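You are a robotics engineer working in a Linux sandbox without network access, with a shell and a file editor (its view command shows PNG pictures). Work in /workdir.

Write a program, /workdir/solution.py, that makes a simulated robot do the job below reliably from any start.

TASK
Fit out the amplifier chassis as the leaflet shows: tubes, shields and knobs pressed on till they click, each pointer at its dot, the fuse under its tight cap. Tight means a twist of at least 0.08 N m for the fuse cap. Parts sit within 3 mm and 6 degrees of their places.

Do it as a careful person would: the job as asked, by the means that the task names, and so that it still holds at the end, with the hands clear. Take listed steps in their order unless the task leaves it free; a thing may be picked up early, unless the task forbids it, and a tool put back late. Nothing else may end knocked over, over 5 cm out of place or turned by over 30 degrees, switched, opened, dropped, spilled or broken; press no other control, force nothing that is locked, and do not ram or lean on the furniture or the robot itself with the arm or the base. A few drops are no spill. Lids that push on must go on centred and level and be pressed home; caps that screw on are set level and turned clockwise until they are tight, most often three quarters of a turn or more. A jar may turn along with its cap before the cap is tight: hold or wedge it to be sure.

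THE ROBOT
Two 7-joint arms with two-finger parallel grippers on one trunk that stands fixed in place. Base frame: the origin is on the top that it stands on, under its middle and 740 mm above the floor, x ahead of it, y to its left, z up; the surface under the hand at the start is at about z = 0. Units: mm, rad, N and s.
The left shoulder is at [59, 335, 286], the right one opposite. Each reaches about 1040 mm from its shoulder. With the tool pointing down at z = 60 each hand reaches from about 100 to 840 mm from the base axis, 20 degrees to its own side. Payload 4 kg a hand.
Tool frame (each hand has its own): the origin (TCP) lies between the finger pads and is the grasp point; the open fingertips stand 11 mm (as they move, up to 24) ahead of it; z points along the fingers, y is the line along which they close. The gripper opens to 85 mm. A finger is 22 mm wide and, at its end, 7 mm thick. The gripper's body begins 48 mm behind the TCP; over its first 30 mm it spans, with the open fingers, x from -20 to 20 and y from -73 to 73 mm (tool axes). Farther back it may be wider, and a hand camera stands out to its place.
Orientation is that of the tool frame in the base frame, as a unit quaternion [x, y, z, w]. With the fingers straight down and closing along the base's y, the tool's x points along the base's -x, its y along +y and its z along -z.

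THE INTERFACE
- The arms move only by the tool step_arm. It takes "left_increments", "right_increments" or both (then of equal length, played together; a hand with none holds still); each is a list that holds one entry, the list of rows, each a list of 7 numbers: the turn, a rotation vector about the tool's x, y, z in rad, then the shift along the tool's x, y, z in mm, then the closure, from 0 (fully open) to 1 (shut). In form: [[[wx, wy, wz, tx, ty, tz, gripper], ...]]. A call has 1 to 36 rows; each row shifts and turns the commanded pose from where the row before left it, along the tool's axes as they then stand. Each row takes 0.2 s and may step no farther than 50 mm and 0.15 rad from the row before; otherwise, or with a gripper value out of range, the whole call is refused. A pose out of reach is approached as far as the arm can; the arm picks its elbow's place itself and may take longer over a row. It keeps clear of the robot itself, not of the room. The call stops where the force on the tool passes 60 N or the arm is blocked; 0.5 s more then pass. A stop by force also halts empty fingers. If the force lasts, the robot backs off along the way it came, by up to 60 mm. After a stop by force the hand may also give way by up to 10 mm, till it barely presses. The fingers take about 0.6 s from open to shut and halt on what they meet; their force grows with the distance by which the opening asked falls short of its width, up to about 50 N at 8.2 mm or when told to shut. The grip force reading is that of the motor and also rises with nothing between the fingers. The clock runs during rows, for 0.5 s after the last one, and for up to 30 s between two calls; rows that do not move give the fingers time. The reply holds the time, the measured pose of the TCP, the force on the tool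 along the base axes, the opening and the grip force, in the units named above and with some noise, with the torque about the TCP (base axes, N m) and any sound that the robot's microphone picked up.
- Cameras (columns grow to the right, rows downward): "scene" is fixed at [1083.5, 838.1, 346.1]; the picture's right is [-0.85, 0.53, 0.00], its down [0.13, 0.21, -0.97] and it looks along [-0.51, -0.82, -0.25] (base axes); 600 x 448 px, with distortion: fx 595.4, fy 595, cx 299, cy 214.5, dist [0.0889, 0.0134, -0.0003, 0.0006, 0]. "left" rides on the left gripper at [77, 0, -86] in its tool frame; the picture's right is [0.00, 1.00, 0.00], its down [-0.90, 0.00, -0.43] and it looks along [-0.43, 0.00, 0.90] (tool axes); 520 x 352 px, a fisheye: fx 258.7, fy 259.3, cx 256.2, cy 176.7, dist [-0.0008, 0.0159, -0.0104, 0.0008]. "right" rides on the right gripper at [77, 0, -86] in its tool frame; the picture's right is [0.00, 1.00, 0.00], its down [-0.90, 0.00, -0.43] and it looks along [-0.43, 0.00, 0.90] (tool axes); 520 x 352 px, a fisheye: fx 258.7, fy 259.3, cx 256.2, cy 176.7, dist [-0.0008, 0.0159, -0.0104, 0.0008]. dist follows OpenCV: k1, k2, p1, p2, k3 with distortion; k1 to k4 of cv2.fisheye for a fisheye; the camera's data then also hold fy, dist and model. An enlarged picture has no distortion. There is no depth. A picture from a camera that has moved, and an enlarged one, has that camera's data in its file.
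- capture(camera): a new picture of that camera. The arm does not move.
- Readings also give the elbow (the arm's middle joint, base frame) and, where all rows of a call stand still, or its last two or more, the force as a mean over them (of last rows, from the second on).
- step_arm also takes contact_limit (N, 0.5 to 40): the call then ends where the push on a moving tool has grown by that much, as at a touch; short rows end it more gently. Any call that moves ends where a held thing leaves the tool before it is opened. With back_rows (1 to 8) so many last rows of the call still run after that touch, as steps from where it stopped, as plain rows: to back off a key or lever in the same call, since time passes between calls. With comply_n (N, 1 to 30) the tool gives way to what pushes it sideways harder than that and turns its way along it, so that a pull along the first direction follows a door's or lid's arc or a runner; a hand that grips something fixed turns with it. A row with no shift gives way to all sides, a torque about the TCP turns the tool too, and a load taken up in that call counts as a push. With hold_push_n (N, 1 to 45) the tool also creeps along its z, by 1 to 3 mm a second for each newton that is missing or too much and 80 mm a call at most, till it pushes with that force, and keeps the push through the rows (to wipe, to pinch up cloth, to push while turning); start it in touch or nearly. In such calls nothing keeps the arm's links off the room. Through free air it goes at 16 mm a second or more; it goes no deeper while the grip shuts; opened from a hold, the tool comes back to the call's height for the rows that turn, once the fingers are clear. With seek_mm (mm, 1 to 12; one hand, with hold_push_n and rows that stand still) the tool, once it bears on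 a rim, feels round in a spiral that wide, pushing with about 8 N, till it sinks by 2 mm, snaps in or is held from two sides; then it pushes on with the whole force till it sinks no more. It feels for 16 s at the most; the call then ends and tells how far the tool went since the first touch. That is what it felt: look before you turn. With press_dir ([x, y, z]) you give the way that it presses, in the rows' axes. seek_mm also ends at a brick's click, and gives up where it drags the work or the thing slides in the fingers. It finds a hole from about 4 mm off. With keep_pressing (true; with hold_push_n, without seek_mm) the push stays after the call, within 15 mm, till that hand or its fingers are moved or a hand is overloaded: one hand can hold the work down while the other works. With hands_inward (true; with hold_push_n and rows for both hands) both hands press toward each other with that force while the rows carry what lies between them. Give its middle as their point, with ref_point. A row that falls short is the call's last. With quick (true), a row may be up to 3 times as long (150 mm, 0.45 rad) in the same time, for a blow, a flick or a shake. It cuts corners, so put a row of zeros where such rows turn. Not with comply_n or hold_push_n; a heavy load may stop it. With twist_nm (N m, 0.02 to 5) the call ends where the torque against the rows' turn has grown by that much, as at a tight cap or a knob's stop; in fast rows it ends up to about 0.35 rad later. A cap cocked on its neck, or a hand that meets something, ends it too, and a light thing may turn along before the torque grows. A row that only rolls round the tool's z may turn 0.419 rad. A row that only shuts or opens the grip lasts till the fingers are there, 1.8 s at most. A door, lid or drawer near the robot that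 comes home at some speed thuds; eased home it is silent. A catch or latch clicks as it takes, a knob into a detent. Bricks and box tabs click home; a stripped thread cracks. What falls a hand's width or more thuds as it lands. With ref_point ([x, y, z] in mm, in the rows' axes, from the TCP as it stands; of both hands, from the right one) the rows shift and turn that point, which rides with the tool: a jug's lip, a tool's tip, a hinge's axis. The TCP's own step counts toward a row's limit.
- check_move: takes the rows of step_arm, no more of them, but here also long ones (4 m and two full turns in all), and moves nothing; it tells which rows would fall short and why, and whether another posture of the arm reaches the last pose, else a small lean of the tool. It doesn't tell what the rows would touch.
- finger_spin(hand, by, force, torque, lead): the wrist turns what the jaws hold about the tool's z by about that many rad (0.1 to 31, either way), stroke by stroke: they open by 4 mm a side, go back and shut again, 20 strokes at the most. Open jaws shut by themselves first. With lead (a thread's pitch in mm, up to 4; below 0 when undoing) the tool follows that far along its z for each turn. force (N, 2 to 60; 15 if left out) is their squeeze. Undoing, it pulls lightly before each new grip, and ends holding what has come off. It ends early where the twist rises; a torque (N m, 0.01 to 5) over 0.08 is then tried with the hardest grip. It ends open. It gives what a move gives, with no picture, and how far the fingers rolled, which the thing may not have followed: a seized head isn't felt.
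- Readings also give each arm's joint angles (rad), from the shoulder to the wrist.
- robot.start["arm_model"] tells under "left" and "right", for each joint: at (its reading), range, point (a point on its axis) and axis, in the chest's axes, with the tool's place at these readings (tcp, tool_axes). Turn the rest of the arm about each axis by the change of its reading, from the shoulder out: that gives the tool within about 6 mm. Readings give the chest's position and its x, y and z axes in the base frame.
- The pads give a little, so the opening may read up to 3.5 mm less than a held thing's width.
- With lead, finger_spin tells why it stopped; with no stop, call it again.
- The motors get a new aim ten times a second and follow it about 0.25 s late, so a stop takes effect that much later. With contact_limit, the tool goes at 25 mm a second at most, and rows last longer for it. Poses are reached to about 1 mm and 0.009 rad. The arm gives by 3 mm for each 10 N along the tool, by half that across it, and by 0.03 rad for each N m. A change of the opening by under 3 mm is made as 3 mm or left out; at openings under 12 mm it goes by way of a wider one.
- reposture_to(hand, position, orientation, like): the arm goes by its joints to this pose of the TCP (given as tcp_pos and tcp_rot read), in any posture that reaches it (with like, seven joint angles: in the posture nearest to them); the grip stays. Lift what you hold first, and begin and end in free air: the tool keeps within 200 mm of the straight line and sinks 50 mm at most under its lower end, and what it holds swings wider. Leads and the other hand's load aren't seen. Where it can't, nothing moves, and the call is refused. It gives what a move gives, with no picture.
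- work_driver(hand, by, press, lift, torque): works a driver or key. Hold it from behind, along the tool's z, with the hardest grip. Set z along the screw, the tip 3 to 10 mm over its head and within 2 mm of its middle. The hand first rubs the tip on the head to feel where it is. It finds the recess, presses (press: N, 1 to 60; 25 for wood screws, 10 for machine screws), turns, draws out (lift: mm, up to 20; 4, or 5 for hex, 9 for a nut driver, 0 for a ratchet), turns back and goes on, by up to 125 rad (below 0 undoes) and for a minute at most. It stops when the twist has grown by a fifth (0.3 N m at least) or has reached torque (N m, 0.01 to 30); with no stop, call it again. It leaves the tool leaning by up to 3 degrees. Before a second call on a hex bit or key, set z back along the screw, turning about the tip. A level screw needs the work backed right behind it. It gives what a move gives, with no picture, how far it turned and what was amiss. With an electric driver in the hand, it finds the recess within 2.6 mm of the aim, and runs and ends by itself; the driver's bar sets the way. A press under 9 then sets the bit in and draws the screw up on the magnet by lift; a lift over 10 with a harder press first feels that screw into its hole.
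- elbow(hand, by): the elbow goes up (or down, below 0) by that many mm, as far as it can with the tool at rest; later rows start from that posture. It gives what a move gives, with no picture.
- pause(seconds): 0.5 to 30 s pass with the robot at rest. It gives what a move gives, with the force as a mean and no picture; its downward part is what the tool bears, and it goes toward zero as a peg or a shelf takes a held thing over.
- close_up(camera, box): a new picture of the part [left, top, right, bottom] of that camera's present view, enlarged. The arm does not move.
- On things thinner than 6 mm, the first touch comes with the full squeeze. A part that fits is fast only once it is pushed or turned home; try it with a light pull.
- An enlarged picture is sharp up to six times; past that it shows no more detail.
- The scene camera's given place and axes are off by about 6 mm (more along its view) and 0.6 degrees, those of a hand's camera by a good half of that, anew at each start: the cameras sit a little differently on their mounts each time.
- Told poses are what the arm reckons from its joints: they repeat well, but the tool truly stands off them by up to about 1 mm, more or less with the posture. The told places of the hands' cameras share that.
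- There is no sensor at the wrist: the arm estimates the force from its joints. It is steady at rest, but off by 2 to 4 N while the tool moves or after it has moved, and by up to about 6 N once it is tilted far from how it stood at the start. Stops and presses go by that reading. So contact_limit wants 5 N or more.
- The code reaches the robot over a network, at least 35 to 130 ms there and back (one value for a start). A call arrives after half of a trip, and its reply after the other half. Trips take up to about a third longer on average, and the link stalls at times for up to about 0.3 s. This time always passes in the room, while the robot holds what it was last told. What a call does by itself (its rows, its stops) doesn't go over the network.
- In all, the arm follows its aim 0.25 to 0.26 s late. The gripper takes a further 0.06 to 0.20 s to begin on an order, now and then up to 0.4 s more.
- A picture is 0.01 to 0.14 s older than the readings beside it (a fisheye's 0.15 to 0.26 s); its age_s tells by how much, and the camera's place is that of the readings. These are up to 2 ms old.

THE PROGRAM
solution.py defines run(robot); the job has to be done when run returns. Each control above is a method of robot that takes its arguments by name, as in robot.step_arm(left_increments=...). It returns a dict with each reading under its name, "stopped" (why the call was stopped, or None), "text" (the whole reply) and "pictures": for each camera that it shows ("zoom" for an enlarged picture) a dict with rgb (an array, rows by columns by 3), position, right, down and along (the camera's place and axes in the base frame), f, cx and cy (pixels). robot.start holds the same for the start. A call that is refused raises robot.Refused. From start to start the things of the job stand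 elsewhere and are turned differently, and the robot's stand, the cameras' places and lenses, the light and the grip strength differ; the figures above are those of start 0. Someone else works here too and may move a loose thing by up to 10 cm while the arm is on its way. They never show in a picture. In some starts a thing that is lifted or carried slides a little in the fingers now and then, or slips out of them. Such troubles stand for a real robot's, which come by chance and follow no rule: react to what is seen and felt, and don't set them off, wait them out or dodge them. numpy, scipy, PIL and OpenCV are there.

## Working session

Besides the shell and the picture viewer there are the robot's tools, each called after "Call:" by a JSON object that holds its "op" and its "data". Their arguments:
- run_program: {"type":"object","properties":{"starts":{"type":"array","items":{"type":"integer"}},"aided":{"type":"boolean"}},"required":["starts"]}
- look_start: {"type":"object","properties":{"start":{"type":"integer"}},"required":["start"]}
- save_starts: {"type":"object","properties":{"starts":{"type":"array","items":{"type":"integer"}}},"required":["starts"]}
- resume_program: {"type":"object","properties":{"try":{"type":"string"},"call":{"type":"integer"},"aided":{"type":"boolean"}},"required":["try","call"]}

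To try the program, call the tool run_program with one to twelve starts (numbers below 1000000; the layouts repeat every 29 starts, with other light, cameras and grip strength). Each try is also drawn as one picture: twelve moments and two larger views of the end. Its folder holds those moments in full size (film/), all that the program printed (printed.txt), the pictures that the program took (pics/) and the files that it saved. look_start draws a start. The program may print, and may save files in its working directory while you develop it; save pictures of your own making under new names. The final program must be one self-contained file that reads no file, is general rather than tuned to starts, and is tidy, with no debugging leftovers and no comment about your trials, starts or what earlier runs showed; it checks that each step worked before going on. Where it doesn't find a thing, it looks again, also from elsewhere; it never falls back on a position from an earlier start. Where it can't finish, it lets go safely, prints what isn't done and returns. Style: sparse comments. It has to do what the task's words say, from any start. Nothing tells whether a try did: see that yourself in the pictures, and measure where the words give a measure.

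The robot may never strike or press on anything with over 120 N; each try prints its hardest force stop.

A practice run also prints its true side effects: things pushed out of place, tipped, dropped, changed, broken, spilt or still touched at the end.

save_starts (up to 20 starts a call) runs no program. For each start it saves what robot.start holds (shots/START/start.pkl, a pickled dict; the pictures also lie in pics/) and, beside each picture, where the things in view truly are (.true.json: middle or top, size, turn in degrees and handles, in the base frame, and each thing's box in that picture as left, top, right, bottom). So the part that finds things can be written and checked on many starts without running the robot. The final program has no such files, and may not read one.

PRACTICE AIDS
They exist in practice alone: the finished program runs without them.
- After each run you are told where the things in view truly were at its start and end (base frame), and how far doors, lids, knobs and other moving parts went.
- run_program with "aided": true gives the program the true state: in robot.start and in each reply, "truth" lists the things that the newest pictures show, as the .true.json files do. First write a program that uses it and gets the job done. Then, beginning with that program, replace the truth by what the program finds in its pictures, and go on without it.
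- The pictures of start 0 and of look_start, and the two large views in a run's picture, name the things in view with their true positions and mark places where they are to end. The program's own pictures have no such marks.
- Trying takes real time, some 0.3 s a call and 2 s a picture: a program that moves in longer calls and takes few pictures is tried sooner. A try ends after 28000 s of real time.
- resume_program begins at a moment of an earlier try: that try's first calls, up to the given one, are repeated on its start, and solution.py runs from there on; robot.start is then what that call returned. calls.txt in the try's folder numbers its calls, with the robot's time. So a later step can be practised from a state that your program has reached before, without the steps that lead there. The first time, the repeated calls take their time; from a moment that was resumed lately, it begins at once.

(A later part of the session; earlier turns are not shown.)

```bash
cd /workdir; cat src/45_parts*
```

```text
# ---------------------------------------------------------------- the loose parts
# A part's frame: origin under its foot, z along its axis, x along the pointer.


@dataclass(frozen=True, eq=False)
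class Kind:
    """Hull: (from z, to z, radius). Skin: (z, radius, colour up to there). Waist: (from z, to z, width) for the pads."""
    name: str
    count: int
    hull: tuple
    skin: tuple
    waist: tuple
    droop: float = 0.

    @property
    def length(self):
        return self.hull[-1][1]

    @property
    def radius(self):
        return max(r for _, _, r in self.hull)

    @property
    def short(self):
        return self.length < 30

    @property
    def colour(self):
        return self.skin[-1][2]

    def middle_height(self, tilt):
        return self.radius - 0.3 * self.droop if tilt == 90 else self.length / 2

    @cache
    def probes(self, pitch):
        """Points over the opaque skin, the same just clear of the hull, normals scaled by area, and colours."""
        probes = []
        for (z0, r0, _), (z1, r1, colour) in zip(self.skin, self.skin[1:]):
            rings = int(np.hypot(z1 - z0, r1 - r0) / pitch + 1) if colour else 0
            for a in (np.arange(rings) + 0.5) / max(rings, 1):
                r, z = r0 + a * (r1 - r0), z0 + a * (z1 - z0)
                count = max(int(2 * np.pi * r / pitch + 1), 6)
                hull = max(radius for low, high, radius in self.hull if low <= z <= high)
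                for way in toward((np.arange(count) + a * rings / 2) * 360 / count):
                    normal = ((z1 - z0) * way - (r1 - r0) * UP) * 2 * np.pi * r / (rings * count)
                    beside = z * UP + (r if z0 == z1 else hull) * way + 3.5 * unit(normal)
                    probes.append((z * UP + r * way, beside, normal, colour))
        return [np.array(column) for column in zip(*probes)]


def octal(name, count, length, base):
    return Kind(name, count, ((0, 10, 10), (10, 32, 16.5), (32, length - 9, 15), (length - 9, length, 11)),
                ((0, 0, None), (0, 9, 'metal'), (10, 9, 'metal'), (10, 16.5, base), (32, 16.5, base), (32, 9, base),
                 (41, 9, None), (length - 17, 9, 'black'), (length - 10, 13, None), (length - 1, 8, 'metal'),
                 (length - 1, 0, 'metal')), (35, length - 9, 30), 2.)


def knob(colour, count):
    return Kind(f'{colour} knob', count, ((0, 4, 14), (4, 19, 12)),
                ((0, 3.2, None), (0, 14, colour), (3.5, 14, colour), (4, 11.7, colour), (19, 11, colour), (19, 0, colour)),
                (6, 19, 23), 6.)


RECTIFIER, POWER = octal('rectifier tube', 1, 76, 'brown'), octal('power tube', 2, 88, 'black')
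PREAMP = Kind('preamp tube', 3, ((0, 7, 6.5), (7, 48, 11), (48, 55, 8)),
              ((0, 0, None), (0, 6, 'metal'), (6, 6, 'metal'), (13, 6.5, None), (39, 6.5, 'black'), (41.5, 9.5, None),
               (51, 6.5, 'metal'), (51, 0, 'metal')), (8, 48, 22))
SHIELD = Kind('tube shield', 3, ((0, 63, 15),),
              ((0, 12, None), (0, 15, 'blue'), (9, 15, 'blue'), (9, 13.5, 'blue'), (60, 13.5, 'blue'),
               (63, 11, 'blue'), (63, 6, 'blue')), (0, 62, 30))
FUSE = Kind('fuse', 1, ((0, 32, 3.2),), ((0, 3, None), (32, 3, 'paper'), (32, 0, 'paper')), (0, 32, 6))
CAP = Kind('fuse cap', 1, ((0, 24, 13),),
           ((0, 7.5, None), (0, 13, 'black'), (24, 13, 'black'), (24, 0, 'black')), (0, 24, 26))
KNOBS = RED, BLACK, CREAM = knob('red', 1), knob('black', 2), knob('cream', 1)


def agreement(views, kind, poses, pitch, solids=None):
    """How much more its colours show inside the part's outline than outside, at each pose; and its area.

    With solids, the poses lie close together and what is hidden at the first is left out.
    """
    points, beside, normals, colours = kind.probes(pitch)
    sums, whole = np.zeros((2, 2, len(poses.p))), 0
    for view in views:
        eyes = poses.inverse().apply(view.eye.p[None])
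        facing = (unit(eyes - points) * unit(normals)).sum(-1)
        whole = np.maximum(whole, np.maximum(facing, 0) @ norm(normals))
        for total, spots, weights in zip(sums, (points, beside), (facing, 1 - 3 * np.abs(facing))):
            used = weights.max(0) > 0
            if solids is not None:
                used &= view.shows(poses[0].apply(spots), solids)
            if used.any():
                weights = np.maximum(weights[:, used], 0) * norm(normals[used])
                pixels = view.project(poses.apply(spots[used]))
                like = np.zeros(weights.shape)
                for colour in set(colours[used]):
                    like[:, colours[used] == colour] = sample(view.likeness[colour], pixels[:, colours[used] == colour])
                weights *= sample(view.free, pixels)
                total += [(weights * like).sum(1), weights.sum(1)]
    inside, outside = sums[:, 0] / (sums[:, 1] + 10)
    return (inside - outside) * np.minimum(sums[0, 1] / (0.7 * whole), 1), whole


def resting(kind, spots, tilt, floor=0.):
    """Poses of a part with its middle over the spots (x, y, yaw): upright, lying or upside down at tilt 0, 90, 180."""
    R = turn('z', spots[:, 2]) @ turn('y', tilt + kind.droop * (tilt == 90))
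    middles = np.c_[spots[:, :2], np.full(len(spots), floor + kind.middle_height(tilt))]
    return Pose(middles - kind.length / 2 * R[..., 2], R)


@dataclass(eq=False)
class Part:
    kind: Kind
    pose: Pose
    score: float = 0.
    area: float = 0.
    certainty: float = 0.

    @property
    def tilt(self):
        return 90 - 90 * round(self.pose.z[2])

    @property
    def lying(self):
        return self.tilt == 90

    @property
    def middle(self):
        return self.pose.at(0, 0, self.kind.length / 2)

    @property
    def spot(self):
        return vec(*self.middle[:2], heading(self.pose.z))

    @property
    def floor(self):
        return self.middle[2] - self.kind.middle_height(self.tilt)

    @property
    def evidence(self):
        on_pins = self.kind.hull[0][2] < self.kind.radius and not self.lying and not 5 < self.floor < 15
        return (self.score - (0.42 if on_pins else 0.3)) * self.area

    @property
    def solids(self):
        return [Rod(self.pose, r, (z0, z1)) for z0, z1, r in self.kind.hull]

    @property
    def balls(self):
        count = int(self.kind.length / self.kind.radius) + 1
        heights = np.linspace(0.7 * self.kind.radius, self.kind.length - 0.7 * self.kind.radius, count)
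        return self.pose.apply(heights[:, None] * UP), np.full(count, float(self.kind.radius))

    def overlaps(self, other):
        axis = self.pose.apply(np.linspace(5, self.kind.length - 5, 9)[:, None] * UP)
        return min(solid.distance(axis).min() for solid in other.solids) < 0.4 * self.kind.radius


def fit_part(views, kind, spot, tilt, solids, steps=(4, 2), floor=0.):
    """The part's best pose near the spot (x, y, yaw)."""
    for step in steps:
        moves = step * grid((0, -1, 1), (0, -1, 1), (0, -1.5, 1.5) if tilt == 90 else [0])
        for _ in range(4):
            poses = resting(kind, spot + moves, tilt, floor)
            scores, areas = agreement(views, kind, poses, 1 + 1.2 * step, solids)
            best = scores.argmax()
            spot = spot + moves[best]
            if best == 0 or scores[best] < 0.12:
                break
        if scores[best] < 0.15:
            break
    return Part(kind, poses[best], scores[best], areas[best])


def spot_parts(views, kind, tilt, seeds, floor):
    """Spots (x, y, yaw) among the seeds at which a view seems to show such a part."""
    yaws = np.arange(0, 360 if tilt == 90 else 1, 15)
    spots = np.c_[np.repeat(seeds, len(yaws), 0), np.tile(yaws, len(seeds))]
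    scores = np.concatenate([agreement(views, kind, resting(kind, some, tilt, floor), 10)[0]
                             for some in np.array_split(spots, len(spots) // 1000 + 1)])
    found = []
    while scores.max() > 0.17 and len(found) < 9:
        found.append(spots[scores.argmax()])
        scores[(norm(spots[:, :2] - found[-1][:2]) < 20) & (np.abs(wrap(spots[:, 2] - found[-1][2], 180)) < 40)] = 0
    return found


def doubt(views, fuse):
    """What to take off a stray fuse's score: pale edges look much like it, but they run on past its ends."""
    beyond = fuse.pose @ Pose(vec(-29, 29)[:, None] * UP, np.tile(np.eye(3), (2, 1, 1)))
    return 0.2 + fuse.lying * max(agreement(views, FUSE, beyond, 3)[0].max(), 0)


def edge_field(image, faint):
    """At each pixel, the doubled direction of its edge as a vector that is 1 long where the edge is clear."""
    dx, dy = np.gradient(cv2.GaussianBlur(image.astype(np.float32), (0, 0), 0.8).reshape(*image.shape[:2], -1), axis=(0, 1))
    field = np.stack([(dx * dx - dy * dy).sum(-1), 2 * (dx * dy).sum(-1)], -1)
    return field / ((dx * dx + dy * dy).sum(-1, keepdims=True) + faint ** 2)


def traced(views, kind, point, tilt, floor):
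    """A short part near the point, placed and scored by how well the edges in the views follow its outline."""
    level, yaws = floor + kind.middle_height(tilt), np.arange(0, 360 if tilt == 90 else 1, 6.)
    poses = resting(kind, np.c_[np.tile(point[:2], (len(yaws), 1)), yaws], tilt, floor)
    rings = poses.apply(np.concatenate([z * UP + r * toward(np.arange(0, 360, 10.)) for z, r, _ in kind.skin]))
    sheet, matches = Sheet(*(point[:2, None] + vec(-34, 34.1)), 0.5), np.zeros((len(yaws), 33, 33))
    for view in views:
        eye, points = view.eye.p, sheet.points(level)
        field = edge_field(view.pick(view.colours, points) * [1, 3, 1.5], 0.022) * view.pick(view.free, points)[..., None]
        flat = eye + (rings - eye) * (level - eye[2]) / (rings[..., 2:] - eye[2]) - point
        for match, pose, ring in zip(matches, poses, (32 * (flat[..., 1::-1] + 26)).astype(np.int32)):
            mask = np.zeros((105, 105), np.uint8)
            for first in range(0, len(ring) - 36, 36):
                cv2.fillConvexPoly(mask, cv2.convexHull(ring[first:first + 72]), 255, cv2.LINE_AA, 4)
            if unit(pose.p - eye) @ pose.z > 0.3:
                cv2.fillConvexPoly(mask, ring[:36], 0, cv2.LINE_AA, 4)
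            outline = edge_field(mask, 90)
            fit = cv2.matchTemplate(field, outline, cv2.TM_CCORR) / norm(outline).sum()
            match += (fit + cv2.dilate(fit, np.ones((3, 3)))) / (2 * len(views))
    best, *cell = np.unravel_index(matches.argmax(), matches.shape)
    return Part(kind, poses[best] + 0.5 * vec(cell[0] - 16, cell[1] - 16, 0), matches.max() - 0.15, 600.)


def pointer(views, part):
    """The contrast and the heading of the stripe on a part's top."""
    angles, contrast, count = np.arange(0, 360, 4), 0, 0
    points = part.middle + part.kind.length / 2 * UP + toward(angles)[:, None] * np.arange(3., 9.)[:, None]
    for view in views:
        if view.shows(points).all():
            light = view.pick(view.colours[..., 0], points).mean(1)
            contrast, count = contrast + light - np.median(light), count + 1
    contrast = ndimage.gaussian_filter1d((-1 if part.kind is CREAM else 1) * (contrast + 0. * angles), 2, mode='wrap')
    return contrast.max() / max(count, 1), angles[contrast.argmax()]


def pointer_turn(views, knob):
    """By how much the stripe on a knob runs off the way that its pose says; 0 if no view shows it clearly."""
    rs, xs, turns = np.arange(3, 7.6, 0.25), np.arange(-3.5, 3.51, 0.1), []
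    points = knob.pose.apply(grid(rs, xs, [knob.kind.length])).reshape(len(rs), len(xs), 3)
    for view in views:
        light = view.pick(view.colours[..., 0], points) * (-1 if knob.kind is CREAM else 1)
        light -= np.percentile(light, 30, 1)[:, None]
        weights = np.maximum(light - 0.4 * light.max(1)[:, None], 1e-9)
        middles = weights @ xs / weights.sum(1)
        line = np.polyfit(rs, middles, 1)
        if light.max(1).min() > 0.15 and np.std(middles - np.polyval(line, rs)) < 0.1:
            turns.append(np.degrees(np.arctan(line[0])))
    return np.mean(turns) if turns else 0.


def strip(view, part, zs, xs):
    """Points over a part's outline: along its axis, and across it as the view sees it."""
    across = unit(np.cross(part.pose.z, view.eye.p - part.middle))
    return part.pose.apply(zs[:, None] * UP)[:, None] + xs[:, None] * across


def shield_rightness(view, part):
    """How much wider a lying shield looks at its foot than at its top."""
    zs = vec(3, 5, 7, 56, 58, 60)
    points = strip(view, part, zs, np.arange(-17.5, 17.6, 0.5))
    return view.pick(view.likeness['blue'], points).sum(1) @ np.sign(30 - zs) / 240


def preamp_rightness(view, part):
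    """How well a lying preamp tube shows its outline this way round, with striped pins at its foot."""
    zs, xs = np.arange(-12, 66.1, 0.5), np.arange(-12, 12.1, 0.5)
    points, slant = strip(view, part, zs, xs), abs(unit(view.eye.p - part.middle) @ part.pose.z)
    rings = [(z, 5.8, 0.7) for z in range(8)] + [(z, 6, 1) for z in range(15, 38)] + [(13, 9.5, 1), (39, 9.5, 1)] \
        + [(z, 9.7 - 0.32 * (z - 42), 1) for z in range(42, 51)]
    outline = np.max([cover * (np.hypot((zs[16:-16, None] - z) / (0.6 + slant * r), xs / r) < 1) for z, r, cover in rings], 0)
    match = cv2.matchTemplate(view.pick(view.likeness['metal'], points), outline.astype(np.float32), cv2.TM_CCOEFF_NORMED)
    pins = view.pick(view.colours[..., 0], points[match.argmax() + 10:][:9]).mean(0)
    stripes = np.median(np.abs(pins - ndimage.gaussian_filter1d(pins, 1.5))[np.abs(xs) <= 6])
    return match.max() + 0.04 * np.log(stripes + 0.004)


def power_rightness(view, part):
    """How much a lying power tube stands out from the ground where its opaque base should be."""
    points = strip(view, part, np.arange(15., 28, 2), vec(-20.5, -13.5, 13.5, 20.5))
    colours = view.pick(view.colours, points) * [1, 4, 1.5]
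    return norm(colours[:, ::3] - colours[:, 1:3]).mean()


def refine(views, part, solids):
    """Sets a part's pose as finely as close views allow."""
    rightness = part.lying and {SHIELD: shield_rightness, PREAMP: preamp_rightness, POWER: power_rightness}.get(part.kind)
    steps = (0.,) if part.kind.short and part.tilt else (2, 1, 0.5)
    fits = [fit_part(views, part.kind, part.spot + [0, 0, flip], part.tilt, solids, steps, part.floor)
            for flip in (0, 180)[:1 + part.lying]]
    if rightness:
        zs, xs = np.arange(-10., part.kind.length + 11), part.kind.radius * vec(-1.2, 0, 1.2)
        whole = [view for view in views if view.shows(strip(view, part, zs, xs)).all()]
        part.certainty += sum(rightness(view, fits[0]) - rightness(view, fits[1]) for view in whole)
    part.pose, part.certainty = fits[-int(part.certainty < 0)].pose, abs(part.certainty)
    if part.kind in KNOBS and not part.tilt:
        part.pose = placed(*part.pose.p[:2], pointer(views, part)[1], part.pose.p[2])
        part.pose = part.pose @ placed(0, 0, pointer_turn(views, part))


def octal_kind(views, pose, solids):
    """Tells the two large tubes apart by the colour of the base."""
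    ways = toward(np.arange(0, 360, 10.))
    points = pose.apply(np.concatenate([16.2 * ways + z * UP for z in (20, 26, 32)]))
    normals, brown, total = np.tile(ways @ pose.R.T, (3, 1)), 0, 0
    for view in views:
        weights = np.maximum((unit(view.eye.p - points) * normals).sum(1) - 0.05, 0) * view.shows(points, solids)
        brown, total = brown + weights @ view.pick(view.likeness['brown'], points), total + weights.sum()
    return RECTIFIER if brown > 0.3 * total else POWER
```

```bash
cd /workdir; cat src/50_bench* src/70_survey*
```

```text
# ---------------------------------------------------------------- the bench and what stands on it

RACK_TOP = 20.
RACK_LARGE = [(-45, y) for y in (-58, 0, 58)]
RACK_SMALL = [(20, y) for y in (-58, 0, 58)]
RACK_FUSE = [(62, 29)]
CLUTTER_HEIGHT = 85.
RACK_EDGES = edge_model(
    [(RACK_LARGE, 10.5, RACK_TOP, BRIGHTER), (RACK_SMALL, 7.2, RACK_TOP, BRIGHTER)],
    [(vec(80 * side, 0, RACK_TOP), (side, 0, 0), 80, (-1, -0.6, -0.2)) for side in (-1, 1)]
    + [(vec(0, 85 * side, RACK_TOP), (0, side, 0), 75, (-1, -0.6, -0.2)) for side in (-1, 1)])


def bench_colour(view, chassis):
    """The commonest colour round the chassis, in opponent colours."""
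    points = chassis.apply(grid(np.arange(-130, 131, 6), np.arange(-450, 451, 6), [0]))
    colours = opponents(view.pick(view.image, points[view.shows(points, chassis_solids(chassis)[:5])]))
    alike = (np.abs(colours[::7, None] - colours) < [0.6, 0.025, 0.06]).all(-1)
    return np.median(colours[alike[alike.sum(1).argmax()]], 0)


def leaflet_solids(frame):
    """A leaflet's stand: the foot plate, the board that leans back along x, and its two struts."""
    board = frame @ Pose(vec(-94, 0, 0), turn('y', 30.))
    solids = [Box(frame, (-97, 97), (-210, 210), (0, 3)), Box(board, (-3, 3), (-210, 210), (0, 307))]
    strut = frame @ Pose(vec(92, 0, 0), turn('y', -15.))
    return solids + [Box(strut, (-70, 0), (y - 3, y + 3), (0, 225)) for y in (-140, 140)]


def rack_solid(frame):
    return Box(frame, (-80, 80), (-85, 85), (0, RACK_TOP))


def leaflet_outline(margin):
    """Points along the rims of board and plate, that far outside them."""
    slope = vec(0.5, 0, 0.866)
    points = [vec(-94, y, 0) + (307 + margin) * slope for y in np.linspace(-200, 200, 16)]
    points += [vec(x + np.sign(x) * margin, y, 0) for x in (-97, 97) for y in np.linspace(-200, 200, 12)]
    for y in (-210 - margin, 210 + margin):
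        points += [vec(-94, y, 0) + s * slope for s in np.linspace(20, 297, 10)]
        points += [vec(x, y, 0) for x in np.linspace(-80, 87, 6)]
    return np.array(points)


def fit_leaflet(views, frame):
    """Shifts a leaflet till there is paper just inside its outline and none outside; returns the contrast too."""
    for step, margin in ((20, 16), (12, 12), (8, 8), (4, 6), (2, 4), (1, 4), (0, 14)):
        frames = [frame @ placed(*move * [step, step, step / 4]) for move in grid(*[(0, -1, 1)] * 3)]
        inner, outer = (np.array([f.apply(outline) for f in frames]) for outline in map(leaflet_outline, (-margin, margin)))
        score, count, own = 0, 30, [] if step else leaflet_solids(frame)
        for view in views:
            seen = view.shows(inner[0]) & view.shows(outer[0]) & in_sight(view.eye.p, 2 * outer[0] - view.eye.p, own)
            inside, outside = (view.pick(view.likeness['paper'], points) for points in (inner, outer))
            score, count = score + ((2 * inside - 1 - outside) * seen).sum(1), count + seen.sum()
        frame = frames[score.argmax()]
    return score.max() / count, frame


def draw_footprint(x, y):
    beyond = np.maximum(np.abs(x) - 97, np.abs(y) - 210)
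    return np.where(beyond < 0, 1, -1) / (beyond < 24).sum(), beyond < 24


def draw_rack(x, y):
    beyond = np.maximum(np.abs(x) - 80, np.abs(y) - 85)
    return np.where(beyond < 0, 1, -2) / (beyond < 16).sum(), beyond < 16


def spot_rack(view, solids):
    """The rack's frame as this view shows it, and the share of its edges that agree."""
    sheet = Sheet((300, 960), view.eye.p[1] + vec(-330, 330), 3)
    points = sheet.points(RACK_TOP)
    wood = 0.9 * view.pick(view.likeness['wood'], points) * view.shows(points, solids)
    rough = best_match(wood, draw_rack, 140, sheet, range(0, 90, 4), cv2.TM_CCORR)[1]
    return max((fit_edges(view, rough @ placed(0, 0, yaw), RACK_EDGES, solids, (7, 4, 2.5, 1.2, 0.8))
                for yaw in range(0, 360, 90)), key=lambda fit: fit[1])


def convex(mask):
    hull = cv2.convexHull(np.argwhere(mask)[:, ::-1].astype(np.int32))
    return cv2.fillConvexPoly(np.zeros(mask.shape, np.uint8), hull, 1) > 0


class Clutter(Box):
    """Whatever else stands on the bench, as columns over its footprint."""

    def __init__(self, sheet, mask):
        super().__init__(placed(0, 0), (-2000, 2000), (-2000, 2000), (0, CLUTTER_HEIGHT))
        self.sheet = sheet
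        self.away = ndimage.distance_transform_edt(~mask) * sheet.pitch if mask.any() else np.full(mask.shape, 99.)

    def outside(self, local):
        return np.array([self.away[self.sheet.cell(local.T)] - 0.5, local[2] - self.half[2]])


class Bench:
    """What is known of the bench and of the things on it."""

    def __init__(self, chassis):
        self.chassis, self.rack, self.leaflets, self.clutter = chassis, None, [], []
        self.loose, self.fitted, self.fallen = [], [], set()
        self.sheet = Sheet((200, 1000), chassis.p[1] + vec(-760, 640), 4)
        self.top = self.stand = self.bare = self.foreign = None

    @property
    def fixtures(self):
        solids = chassis_solids(self.chassis)
        for frame in self.leaflets:
            plate, *boards = leaflet_solids(frame)
            solids += [plate] + [board.grown(4) for board in boards]
        return solids + ([rack_solid(self.rack)] if self.rack else [])

    @property
    def screens(self):
        """What hides parts from view."""
        return [solid for solid in self.fixtures if solid.half.max() > 20 and solid.half[2] > 2] \
            + [Box(frame, (-60, 80), (-150, 150), (0, 12)) for frame in self.leaflets]

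    @property
    def obstacles(self):
        """All but the parts; what stands between the robot and the leaflets may be tall and is hard to see."""
        behind = [Box(placed(*frame.p[:2]), (-600, -100), (-260, 230), (0, 125)) for frame in self.leaflets]
        return self.fixtures + self.clutter + behind

    def solids(self, without=None):
        parts = [part for part in self.loose + self.fitted if part is not without]
        return self.obstacles + [solid for part in parts for solid in part.solids]

    def covered(self, solids, margin):
        points = self.sheet.points(2)
        return np.any([solid.distance(points) < margin for solid in solids], 0)

    def shares(self, views, name, solids=()):
        """How like the colour each view shows each cell of the bench, and whether it shows the cell."""
        points = self.sheet.points(0)
        seen = np.array([view.shows(points, solids) & (unit(view.eye.p - points)[..., 2] > 0.55) for view in views])
        return seen * [view.pick(view.likeness[name], points) for view in views], seen

    def find_leaflets(self, views):
        bare = ndimage.binary_opening(self.shares(views, 'bench')[0].max(0) > 0.5)
        self.top = convex(ndimage.binary_opening(bare, iterations=5))
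        paper, seen = self.shares(views, 'paper')
        evidence = np.where(bare, -1, paper.sum(0) / np.maximum(seen.sum(0), 1))
        evidence[self.covered(chassis_solids(self.chassis)[:1], 5) | ~self.top] = -0.5
        for _ in range(3):
            roughs = [best_match(evidence, draw_footprint, 270, self.sheet, range(yaw - 42, yaw + 48, 6), cv2.TM_CCORR)[1]
                      for yaw in (0, 90)]
            score, frame = max((fit_leaflet(views, rough @ placed(x, 0, yaw))
                                for rough in roughs for x in (-40, 0, 40) for yaw in (0, 180)), key=lambda fit: fit[0])
            self.leaflets += [frame] * bool(score > 0.3)
            evidence[self.covered([leaflet_solids(f)[0] for f in ([frame] if score > 0.3 else roughs)], 10)] = -1
        if not any(norm(frame.p - self.chassis.p) < 440 for frame in self.leaflets):
            raise Trouble('the leaflet by the chassis is not to be seen')
        self.foreign = self.sheet.xy[..., 0] < min(frame.p[0] for frame in self.leaflets) - 40

    def refit_leaflets(self, views):
        fits = [fit_leaflet(views, frame) for frame in self.leaflets]
        self.leaflets = [new if score > 0.42 else old for old, (score, new) in zip(self.leaflets, fits)]

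    def find_rack(self, views):
        self.rack = None
        frame, share = max((spot_rack(view, self.screens) for view in views), key=lambda fit: fit[1])
        if share < 0.42:
            raise Trouble('the rack is not to be seen')
        self.rack = placed(*frame.p[:2], frame.yaw)
        wood, seen = self.shares(views, 'wood', self.screens)
        wood = (wood.sum(0) > 0.3 * seen.sum(0)) & ndimage.binary_erosion(self.top, iterations=5)
        wood &= ~self.covered(self.fixtures, 8)
        patches, count = ndimage.label(ndimage.binary_closing(ndimage.binary_opening(wood), iterations=4))
        self.stand = np.zeros(wood.shape, bool)
        for patch in range(1, count + 1):
            if (patches == patch).sum() > 200:
                self.stand |= convex(patches == patch)

    def refit_rack(self, views):
        fits = [fit_edges(view, self.rack, RACK_EDGES, self.screens[:3]) for view in views]
        frames = [frame for frame, share in fits if share > 0.4]
        if frames:
            rack = placed(*np.mean([frame.p[:2] for frame in frames], 0), frames[0].yaw)
            for part in filter(self.in_rack, self.loose):
                part.pose = rack @ self.rack.inverse() @ part.pose
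            self.rack = rack

    def with_chassis(self, frame):
        """The fitted parts as they would stand with the chassis at this frame."""
        return [replace(part, pose=frame @ self.chassis.inverse() @ part.pose) for part in self.fitted]

    def move_chassis(self, frame):
        self.fitted, self.chassis = self.with_chassis(frame), frame

    def of_kind(self, kind):
        return [part for part in self.loose if part.kind is kind]

    def over_rack(self, point):
        return bool(rack_solid(self.rack).distance(vec(*point[:2], RACK_TOP / 2)) < 0)

    def in_rack(self, part):
        return self.over_rack(part.middle) and part.floor < RACK_TOP - 3 and not part.lying

    def find_clutter(self, views):
        bench, seen = self.shares(views, 'bench', self.screens)
        first, self.bare, self.clutter = self.bare is None, bench.sum(0) > 0.25 * seen.sum(0), []
        other = self.top & (seen.sum(0) > 1) & ~self.bare & ~self.covered(self.solids(), 6)
        self.clutter = [Clutter(self.sheet, ndimage.binary_opening(other, iterations=3) | self.stand)]
        if first:
            self.foreign &= ~ndimage.binary_erosion(self.bare, iterations=8)

    def free_places(self, part, tilt):
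        """Poses on the bare bench, away from its rim, at which the part would touch nothing."""
        inside = ndimage.binary_erosion(self.top, iterations=10) & (self.sheet.xy[..., 0] > 380) & ~self.foreign
        inside &= ndimage.binary_erosion(ndimage.binary_closing(self.bare, iterations=6), iterations=4)
        spots, yaws = self.sheet.xy[::6, ::6][inside[::6, ::6]], np.arange(0, 360, 20)
        places = resting(part.kind, np.c_[np.repeat(spots, len(yaws), 0), np.tile(yaws, len(spots))], tilt)
        axes = places.apply(np.linspace(0, part.kind.length, 4)[:, None] * UP)
        room = np.min([solid.distance(axes).min(1) for solid in self.solids(part)], 0) - part.kind.radius
        return places[(room > 12) & inside[self.sheet.cell(axes)].all(1)]

    def levels(self):
        """Where parts may be: the height of each level, its cells, and the kinds to look for there."""
        under_boards = [Box(frame, (-94, 45), (-210, 210), (0, 12)) for frame in self.leaflets]
        top = ndimage.binary_erosion(self.top, iterations=2) & ~ndimage.binary_dilation(self.stand) \
            & ~self.covered(self.screens + under_boards, 4)
        rack = self.covered([rack_solid(self.rack)], 0)
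        deck = ndimage.binary_erosion(self.covered(chassis_solids(self.chassis)[:1], 0), iterations=2)
        for group in ((RECTIFIER, POWER, PREAMP, SHIELD, CAP, *KNOBS), self.fallen & {FUSE}):
            kinds = [kind for kind in group if sum(part.kind is kind for part in self.fitted) < kind.count]
            fallen = [kind for kind in kinds if kind in self.fallen]
            yield from (level for level in ((0., top, kinds), (RACK_TOP, rack, fallen), (DECK, deck, fallen)) if level[2])

    def candidates(self, views, area, floor, cells, kinds):
        """Whatever parts the views might show on a level, within the area's ranges of x and y."""
        sheet, height = (Sheet(*area, 2), FUSE.radius) if FUSE in kinds else (Sheet(*area, 4), 11)
        points, screens = sheet.points(floor + height), self.screens + [solid for part in self.fitted for solid in part.solids]
        seen = np.array([view.shows(points, screens) for view in views])
        fused = {name: np.where(seen, [view.pick(view.likeness[name], points) for view in views], 1).min(0) * seen.any(0)
                 for name in ('metal', 'black', 'brown', 'blue', 'red', 'cream', 'paper')}
        pale = self.covered([leaflet_solids(frame)[0] for frame in self.leaflets] + screens[:1], 4)[self.sheet.cell(points)]
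        fused['metal'] = np.where(pale, 2 * fused['black'] - 1, fused['metal']).clip(0) \
            + ndimage.maximum_filter(fused['brown'], 5)
        found = []
        for kind in kinds:
            likely = cv2.GaussianBlur(fused[kind.colour], (0, 0), 1) > 0.3
            seeds = sheet.xy[likely & cells[self.sheet.cell(points)]]
            for tilt in ((0,) if kind.short else (0, 90)) * bool(len(seeds)):
                for spot in spot_parts(views, kind, tilt, seeds, floor):
                    showing = [view for view in views if view.shows(vec(*spot[:2], floor + 15)[None], screens)[0]]
                    found += [fit_part(showing, kind, spot + [0, 0, flip], tilt, screens, floor=floor)
                              for flip in (0, 180)[:(1 + (tilt == 90)) * bool(showing)]]
        found = [replace(part, score=part.score - doubt(views, part)) if part.kind is FUSE else part for part in found]
        solids = chassis_solids(self.chassis) + [rack_solid(self.rack)] + screens[len(self.screens):]
        return [part for part in found if part.score > 0.27 and cells[self.sheet.cell(part.middle)]
                and min(solid.distance(part.balls[0]).min() for solid in solids) > 0.35 * part.kind.radius]

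    def racked(self, views):
        """The parts that the views might show in the holes of the rack."""
        found = []
        for kind, holes, floor in ((None, RACK_LARGE, 10), (PREAMP, RACK_SMALL, 13), (FUSE, RACK_FUSE, 6)):
            for hole in holes:
                pose = self.rack @ placed(*hole, 0, floor)
                part = Part(kind or octal_kind(views, pose, self.screens), pose)
                (score,), (area,) = agreement(views, part.kind, pose[None], 2.5, self.screens)
                found.append(replace(part, score=score + 0.1, area=area))
        return found

    def identify(self, views, blob):
        """A short part as its stripe shows it and, where one may have fallen over, its outline; None if it is no such part."""
        kind, (contrast, angle) = blob.kind, pointer(views, blob)
        upright = (contrast > 0.15) == (kind in KNOBS)
        if not any(other.short and other.colour == kind.colour for other in self.fallen):
            return replace(blob, pose=placed(*blob.pose.p[:2], angle, blob.floor)) if upright else None
        views = [view for view in views if view.shows(blob.middle[None], self.screens)[0]]
        tilts = ([0] * int(upright) + [90, 180] * (kind in self.fallen)) * bool(views)
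        fits = [traced(views, kind, blob.middle, tilt, blob.floor) for tilt in tilts]
        return max((fit for fit in fits if fit.score > 0.4), key=lambda fit: fit.score, default=None)

    def take_stock(self, views, area, within=lambda part: True):
        """Puts the parts that best explain the views in place of those believed to be there."""
        kept, found = [part for part in self.loose if not within(part)], []
        for part in [part for level in self.levels() for part in self.candidates(views, area, *level)] + self.racked(views):
            least = 0.33 if not self.foreign[self.sheet.cell(part.middle)] else 0.5 if part.kind in (SHIELD, *KNOBS) else 1
            part = self.identify(views, part) if part.kind.short else part
            if part and part.score > least:
                found.append(part)
        chosen = []
        for part in sorted(found, key=lambda part: -part.evidence):
            if not any(part.overlaps(other) or other.overlaps(part) for other in chosen):
                chosen.append(part)
        chosen = [part for part in chosen if within(part)]
        self.loose = chosen + [part for part in kept if not any(part.overlaps(other) for other in chosen)]


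# ---------------------------------------------------------------- looking round

SIGHT = unit(vec(0, -0.2, 1))


def unknown(height):
    return [Box(placed(0, 0), (250, 1200), (-1500, 1500), (0, height))]


UNKNOWN = unknown(285)


class Scout:
    """Moves the hands' cameras about and keeps the picture of the bench up to date."""

    def __init__(self, rig):
        self.rig, self.arms, self.busy = rig, rig.arms, set(rig.arms)
        self.bench, self.sweeps, self.doubts = None, 0, []

    def solids(self):
        return self.bench.solids() if self.bench and self.bench.clutter else UNKNOWN

    def park(self, arm):
        arm.travel(arm.parking, self.solids())
        self.busy.discard(arm)

    def use(self, arm):
        for other in self.busy - {arm}:
            self.park(other)
        self.busy.add(arm)

    def vantage(self, arm, target, distance, earlier=(), roll=0., solids=None):
        """Takes the camera to a steep, free view of the target that differs from the earlier ones."""
        solids = solids or self.solids()
        azimuth, tilt, away = grid(range(-60, 61, 15), range(-20, 61, 8), distance * vec(1, 1.2, 1.45, 1.8)).T
        R = lean(arm.azimuth(target) + azimuth, tilt) @ turn('z', roll)
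        sight = R @ arm.camera.R @ SIGHT
        eyes = target - away[:, None] * sight
        tools = Pose(eyes - R @ arm.camera.p, R)
        cost = 3 * away / distance + 8 * (1 + sight[:, 2]) + np.abs(azimuth) / 100 + arm.reluctance(tools)
        for view in earlier:
            cost += 4 * np.exp(-(norm(sight - unit(target - view.eye.p)) / 0.3) ** 2)
        live = np.flatnonzero((arm.outline(tools)[2] > 10) & (arm.room(tools, round(arm.gap), solids) > 15))
        if solids is not UNKNOWN:
            area, screens = target + grid((-30, 0, 30), (-30, 0, 30), [0]), self.bench.screens
            cost[live] += [6 - 6 * in_sight(eye, area, screens).mean() for eye in eyes[live]]
        for index in live[np.argsort(cost[live])][:40]:
            q = arm.solve(tools[index])
            if q is not None and abs(q[4]) < 1.2 and (route := arm.route(tools[index], solids)):
                self.use(arm)
                return arm.travel(tools[index], solids, route=route)
        raise Trouble('no place to look from')

    def nearest_arm(self, point):
        return min(self.arms, key=lambda arm: norm(point - arm.shoulder))

    def tall_things(self, chassis):
        """What stands on the chassis and hides its print."""
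        fitted = self.bench.with_chassis(chassis) if self.bench else []
        return chassis_solids(chassis)[1:5] + [solid for part in fitted for solid in part.solids]

    def find_chassis(self):
        left = self.rig.arms[0]
        for y in (260, 0, 520, -250):
            self.vantage(left, vec(700, y, 0), 470)
            wide = left.look()
            rough = spot_chassis(wide)[1]
            self.vantage(left, rough.p, 450)
            close = left.look(rough.p, 260)
            rough = spot_chassis(close)[1]
            frame, share = fit_chassis(close, rough, self.tall_things(rough))
            if share > 0.5:
                return placed(*frame.p[:2], frame.yaw)
        raise Trouble('the chassis is not to be seen')

    def sweep(self):
        """Wide and enlarged views of the bench on both sides of the chassis, each time from other places."""
        wide, close, shift = [], [], 60 * toward(130. * self.sweeps) * bool(self.sweeps)
        self.sweeps += 1
        spots = [(0, 0, 0), (80, 320, 0), (-60, 280, 0), (-190, 370, 0), (-200, 120, 1), (-200, -200, 1),
                 (40, -230, 0), (-110, -260, 0), (20, -440, 0), (-120, -420, 0), (-200, -480, 1)]
        for x, y, overview in spots:
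            target = vec(690 + x, self.bench.chassis.p[1] + y, 0) + shift
            arm = self.nearest_arm(target + [0, 60, 0])
            self.vantage(arm, target, 600 if overview else 450, solids=UNKNOWN)
            wide.append(arm.look())
            if arm.bench_colour is None:
                arm.bench_colour = bench_colour(wide[-1], self.bench.chassis)
            if y and not overview:
                close.append(arm.look(target, 270))
        return wide, close

    def calibrate(self, arm):
        views, chassis = [], self.bench.chassis
        solids = [solid.grown(10) for solid in self.bench.fixtures] + unknown(150 if self.bench.fitted else 100)
        target = chassis.at(15, 0, DECK)
        target[1] += np.clip(arm.shoulder[1] - target[1], -50, 50)
        for distance, roll in ((380, 0), (230, 70), (230, 0), (230, -70), (330, -50), (200, 20)):
            self.vantage(arm, target, distance, roll=roll, solids=solids)
            views.append(arm.look(target, 170))
        return calibrate(arm, views, chassis, self.tall_things(chassis))

    def start(self):
        """Surveys the bench; True once that is done."""
        for arm in self.arms:
            arm.move(arm.aim + max(0, 390 - arm.aim.p[2]) * UP, 40)
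        self.bench = bench = Bench(self.find_chassis())
        self.arms = [arm for arm in self.rig.arms if norm(bench.chassis.p - arm.shoulder) < 900] or self.rig.arms
        wide, close = self.sweep()
        bench.find_leaflets(wide)
        self.measure_chassis()
        self.study(wide, close)
        self.doubts = [part.middle for part in bench.loose if part.score < 0.45]
        return True

    def settle_doubts(self):
        """Looks closely at whatever the survey could not make out well; True once that is done."""
        while self.doubts:
            self.examine(self.doubts.pop(), 40, 230, 2)
        return True

    def measure_chassis(self):
        frames = [self.calibrate(arm) for arm in self.arms[::-1]]
        self.bench.move_chassis(placed(*np.mean([frame.p[:2] for frame in frames], 0), frames[0].yaw))

    def study(self, wide, close):
        bench = self.bench
        bench.refit_leaflets(wide)
        bench.find_rack(close)
        bench.take_stock(close, ((320, 920), bench.chassis.p[1] + vec(-600, 560)))
        bench.find_clutter(wide + close)

    def search(self):
        self.study(*self.sweep())

    def examine(self, centre, radius, distance, count):
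        """Takes stock round a point from several sides; returns the views."""
        arm, views, bench = self.nearest_arm(centre), [], self.bench
        for _ in range(count):
            self.vantage(arm, centre, distance, views)
            views.append(arm.look(centre, radius + 65))
        if bench.over_rack(centre):
            bench.refit_rack(views)
        area = centre[:2, None] + (radius + 32) * vec(-1, 1)
        bench.take_stock(views, area, lambda part: norm((part.middle - centre)[:2]) < radius)
        return views

    def look_round(self, point):
        self.examine(vec(*point[:2], 15), 135, 330, 3)

    def inspect(self, part):
        """Looks closely at where the part is believed to be; returns the part of that kind found there, or None."""
        bench, views = self.bench, self.examine(part.middle, 40, 230, 2)
        near = [other for other in bench.of_kind(part.kind) if norm(other.middle - part.middle) < 42]
        found = min(near, key=lambda other: norm(other.middle - part.middle), default=None)
        if found and not bench.in_rack(found):
            found.certainty = part.certainty * round(found.pose.z @ part.pose.z) * found.lying
            refine(views, found, bench.screens)
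        return found
```

```bash
cd /workdir; cat t90.py; echo ------; cat t91.py; echo -----; cat t90.out | tail -80; echo ----; cat plain.py; ls runs | tail -30
```

```text
from sweeps import *
import core,time,sys
def replay_survey(d):
    s=int(d.split('start')[-1]);rig=rig_of(s);P=list(pics(d).values())
    if '1007' in d: P=P[:2]+P[2:20]+[p for c,p in pics(d).items() if 55<=c<=70 or 216<=c<=231]
    it=iter(P)
    def look(arm,centre=None,radius=None):
        p=next(it);assert (centre is None)==('zoom' not in p['file']),p['file']
        return View(p,arm)
    Arm.look=look;Arm.move=lambda *a,**k:True;Scout.vantage=lambda *a,**k:None
    F=Fitter(rig);F.start();return s,F
def report(s,b):
    T=true_parts(s%29);C=true_chassis(s%29);used=set();out=[]
    for k,c,l,t in T:
        m=[p for p in b.loose if p.kind is k and norm(p.middle-c)<12]
        used|=set(map(id,m))
        if not m: out.append(f'MISSED {k.name} {c[:2]}')
    out+=[f'false {p.kind.name} {p.middle[:2].round()} {p.score:.2f}' for p in b.loose if id(p) not in used]
    return f'{(b.chassis.p-C.p)[:2].round(1)} leaflets {[l.p[:2].round().tolist() for l in b.leaflets]} low {min(p.score for p in b.loose if id(p) in used):.2f} {out}'
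if __name__=='__main__':
    for d in [f[0] for f in firsts()[:-2]]:
        t=time.time()
        try: s,F=replay_survey(d);print(d.split('/')[-1],round(time.time()-t),report(s,F.bench),flush=True)
        except Exception as e: print(d,'EXC',repr(e),flush=True)
------
from t90 import *
d='runs/048_start2022'
s,F=replay_survey(d);b=F.bench;print(report(s,b),F.doubts)
P=pics(d);last=sorted(P)[-2:]
V=[view(F.rig,P[c],'right') for c in last]
pickle.dump(dict(err=[a.mount_error for a in F.rig.arms],col=[a.bench_colour for a in F.rig.arms]),open('v/2022.pkl','wb'))
c=vec(576,-336,44);area=c[:2,None]+72*vec(-1,1)
for lv in b.levels():
    for p in sorted(b.candidates(V,area,*lv),key=lambda p:-p.score)[:12]: print(p.kind.name,p.spot.round(),p.tilt,round(p.score,2),round(p.evidence),round(p.area))
p=fit_part(V,POWER,vec(576,-336,0),0,b.screens);print(p.score,p.spot,p.evidence)
rows=[]
for v in V:
    im=bgr(v);pts=p.pose.apply(POWER.probes(6)[0]);im2=im.copy();draw_pts(im2,v,pts)
    rows.append(np.hstack([cv2.resize(x,(400,400)) for x in(im,im2,np.dstack([v.likeness['black']*255]*3).astype('u1'),np.dstack([v.likeness['metal']*255]*3).astype('u1'))]))
cv2.imwrite('v/m.png',np.vstack(rows))
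-----
032_start0 44 [ 0.1 -0.5] leaflets [[421.0, -479.0], [404.0, 81.0]] low 0.48 []
032_start19 40 [ 1.9 -0.4] leaflets [[424.0, -130.0], [401.0, 418.0]] low 0.52 []
032_start24 33 [ 1.1 -0.6] leaflets [[424.0, -480.0], [408.0, 91.0]] low 0.50 []
033_start33 25 [ 0.1 -0.3] leaflets [[471.0, -428.0], [458.0, 13.0]] low 0.48 []
033_start35 22 [ 1.8 -0.6] leaflets [[423.0, -81.0], [409.0, 371.0]] low 0.46 []
034_start23 29 [ 1.2 -0.6] leaflets [[472.0, -80.0], [458.0, 477.0]] low 0.51 ['false power tube [ 768. -200.] 0.34']
034_start24 28 [ 1.2 -0.6] leaflets [[425.0, -479.0], [408.0, 92.0]] low 0.50 []
034_start25 25 [-0.1  0.5] leaflets [[421.0, -479.0], [396.0, 72.0]] low 0.52 []
034_start33 25 [ 0.1 -0.3] leaflets [[471.0, -429.0], [458.0, 13.0]] low 0.48 []
037_start1 20 [ 2.1 -0.2] leaflets [[374.0, -30.0], [409.0, 497.0]] low 0.47 []
037_start13 25 [0.8 0.6] leaflets [[423.0, -79.0], [398.0, 484.0]] low 0.52 []
037_start2 25 [ 1.  -0.1] leaflets [[424.0, -479.0], [418.0, 61.0]] low 0.51 []
037_start21 31 [ 1.  -0.1] leaflets [[424.0, -479.0], [409.0, 70.0]] low 0.50 ['MISSED power tube [ 576. -336.]', 'false preamp tube [ 574. -328.] 0.38']
037_start27 28 [1.3 0.7] leaflets [[373.0, -29.0], [348.0, 553.0]] low 0.50 []
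037_start6 30 [1.1 0.9] leaflets [[423.0, -78.0], [408.0, 372.0]] low 0.46 ['MISSED preamp tube [688. -39.]', 'false power tube [ 710. -181.] 0.33', 'false black knob [684. -51.] 0.33']
038_start294 30 [ 0.6 -0.6] leaflets [[472.0, -429.0], [459.0, 11.0]] low 0.52 []
038_start297 28 [1.1 0.1] leaflets [[472.0, -428.0], [448.0, 96.0]] low 0.42 []
038_start305 27 [0.3 0.7] leaflets [[373.0, -29.0], [360.0, 549.0]] low 0.47 []
038_start315 24 [0.2 0.5] leaflets [[423.0, -480.0], [398.0, 71.0]] low 0.55 []
043_start294 27 [ 0.7 -0.7] leaflets [[472.0, -430.0], [458.0, 11.0]] low 0.52 []
043_start305 28 [0.2 0.6] leaflets [[373.0, -28.0], [360.0, 550.0]] low 0.47 []
044_start1000 35 [ 1.5 -0.6] leaflets [[473.0, -429.0], [449.0, 192.0]] low 0.46 []
044_start1001 27 [1.1 0.7] leaflets [[373.0, -28.0], [362.0, 551.0]] low 0.48 []
044_start1002 26 [1.  0.3] leaflets [[424.0, -479.0], [398.0, 70.0]] low 0.49 []
045_start1003 35 [ 1.3 -0.3] leaflets [[470.0, -429.0], [450.0, 148.0]] low 0.55 []
045_start1004 27 [ 1.6 -0.5] leaflets [[423.0, -479.0], [401.0, 69.0]] low 0.56 []
045_start1005 29 [1. 0.] leaflets [[424.0, -130.0], [400.0, 419.0]] low 0.46 []
045_start1006 31 [1.6 0.4] leaflets [[474.0, -429.0], [455.0, 120.0]] low 0.52 []
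046_start1007 34 [ 1.2 -0.2] leaflets [[422.0, -478.0], [409.0, 70.0]] low 0.42 []
046_start1008 30 [ 1.2 -0.6] leaflets [[472.0, -429.0], [448.0, 120.0]] low 0.48 []
046_start1009 35 [ 0.3 -0.1] leaflets [[471.0, -79.0], [457.0, 476.0]] low 0.51 ['false preamp tube [ 760. -193.] 0.41']
----
from off import *
def pics(d):
    fs=sorted(glob.glob(d+'/pics/*.png'),key=lambda f:int(f.split('/')[-1].split('_')[0]))
    pc=[c for c in map(str.split,open(d+'/calls.txt')) if c[3] in('capture','close_up')]
    fs=[f for f in fs if not f.split('/')[-1].startswith('000')]
    out={}
    for f,c in zip(fs,pc):
        j=json.load(open(f[:-4]+'.json'));j['rgb']=cv2.imread(f)[...,::-1].copy();j['file']=f;out[int(c[0])]=j
    return out
def view(rig,p,side,gap=85.):
    rig.reply=dict(rig.reply);rig.reply[side+'_finger_gap']=gap
    return View(p,rig.arms[side=='right'])
038_start305
038_start315
039_start294
040_start294
041_start294
042_start294
043_start294
043_start305
044_start1000
044_start1001
044_start1002
045_start1003
045_start1004
045_start1005
045_start1006
046_start1007
046_start1008
046_start1009
048_start2004
048_start2006
048_start2007
048_start2009
048_start2010
048_start2011
048_start2012
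048_start2013
048_start2022
048_start2027
048_start2029
048_start2051
```

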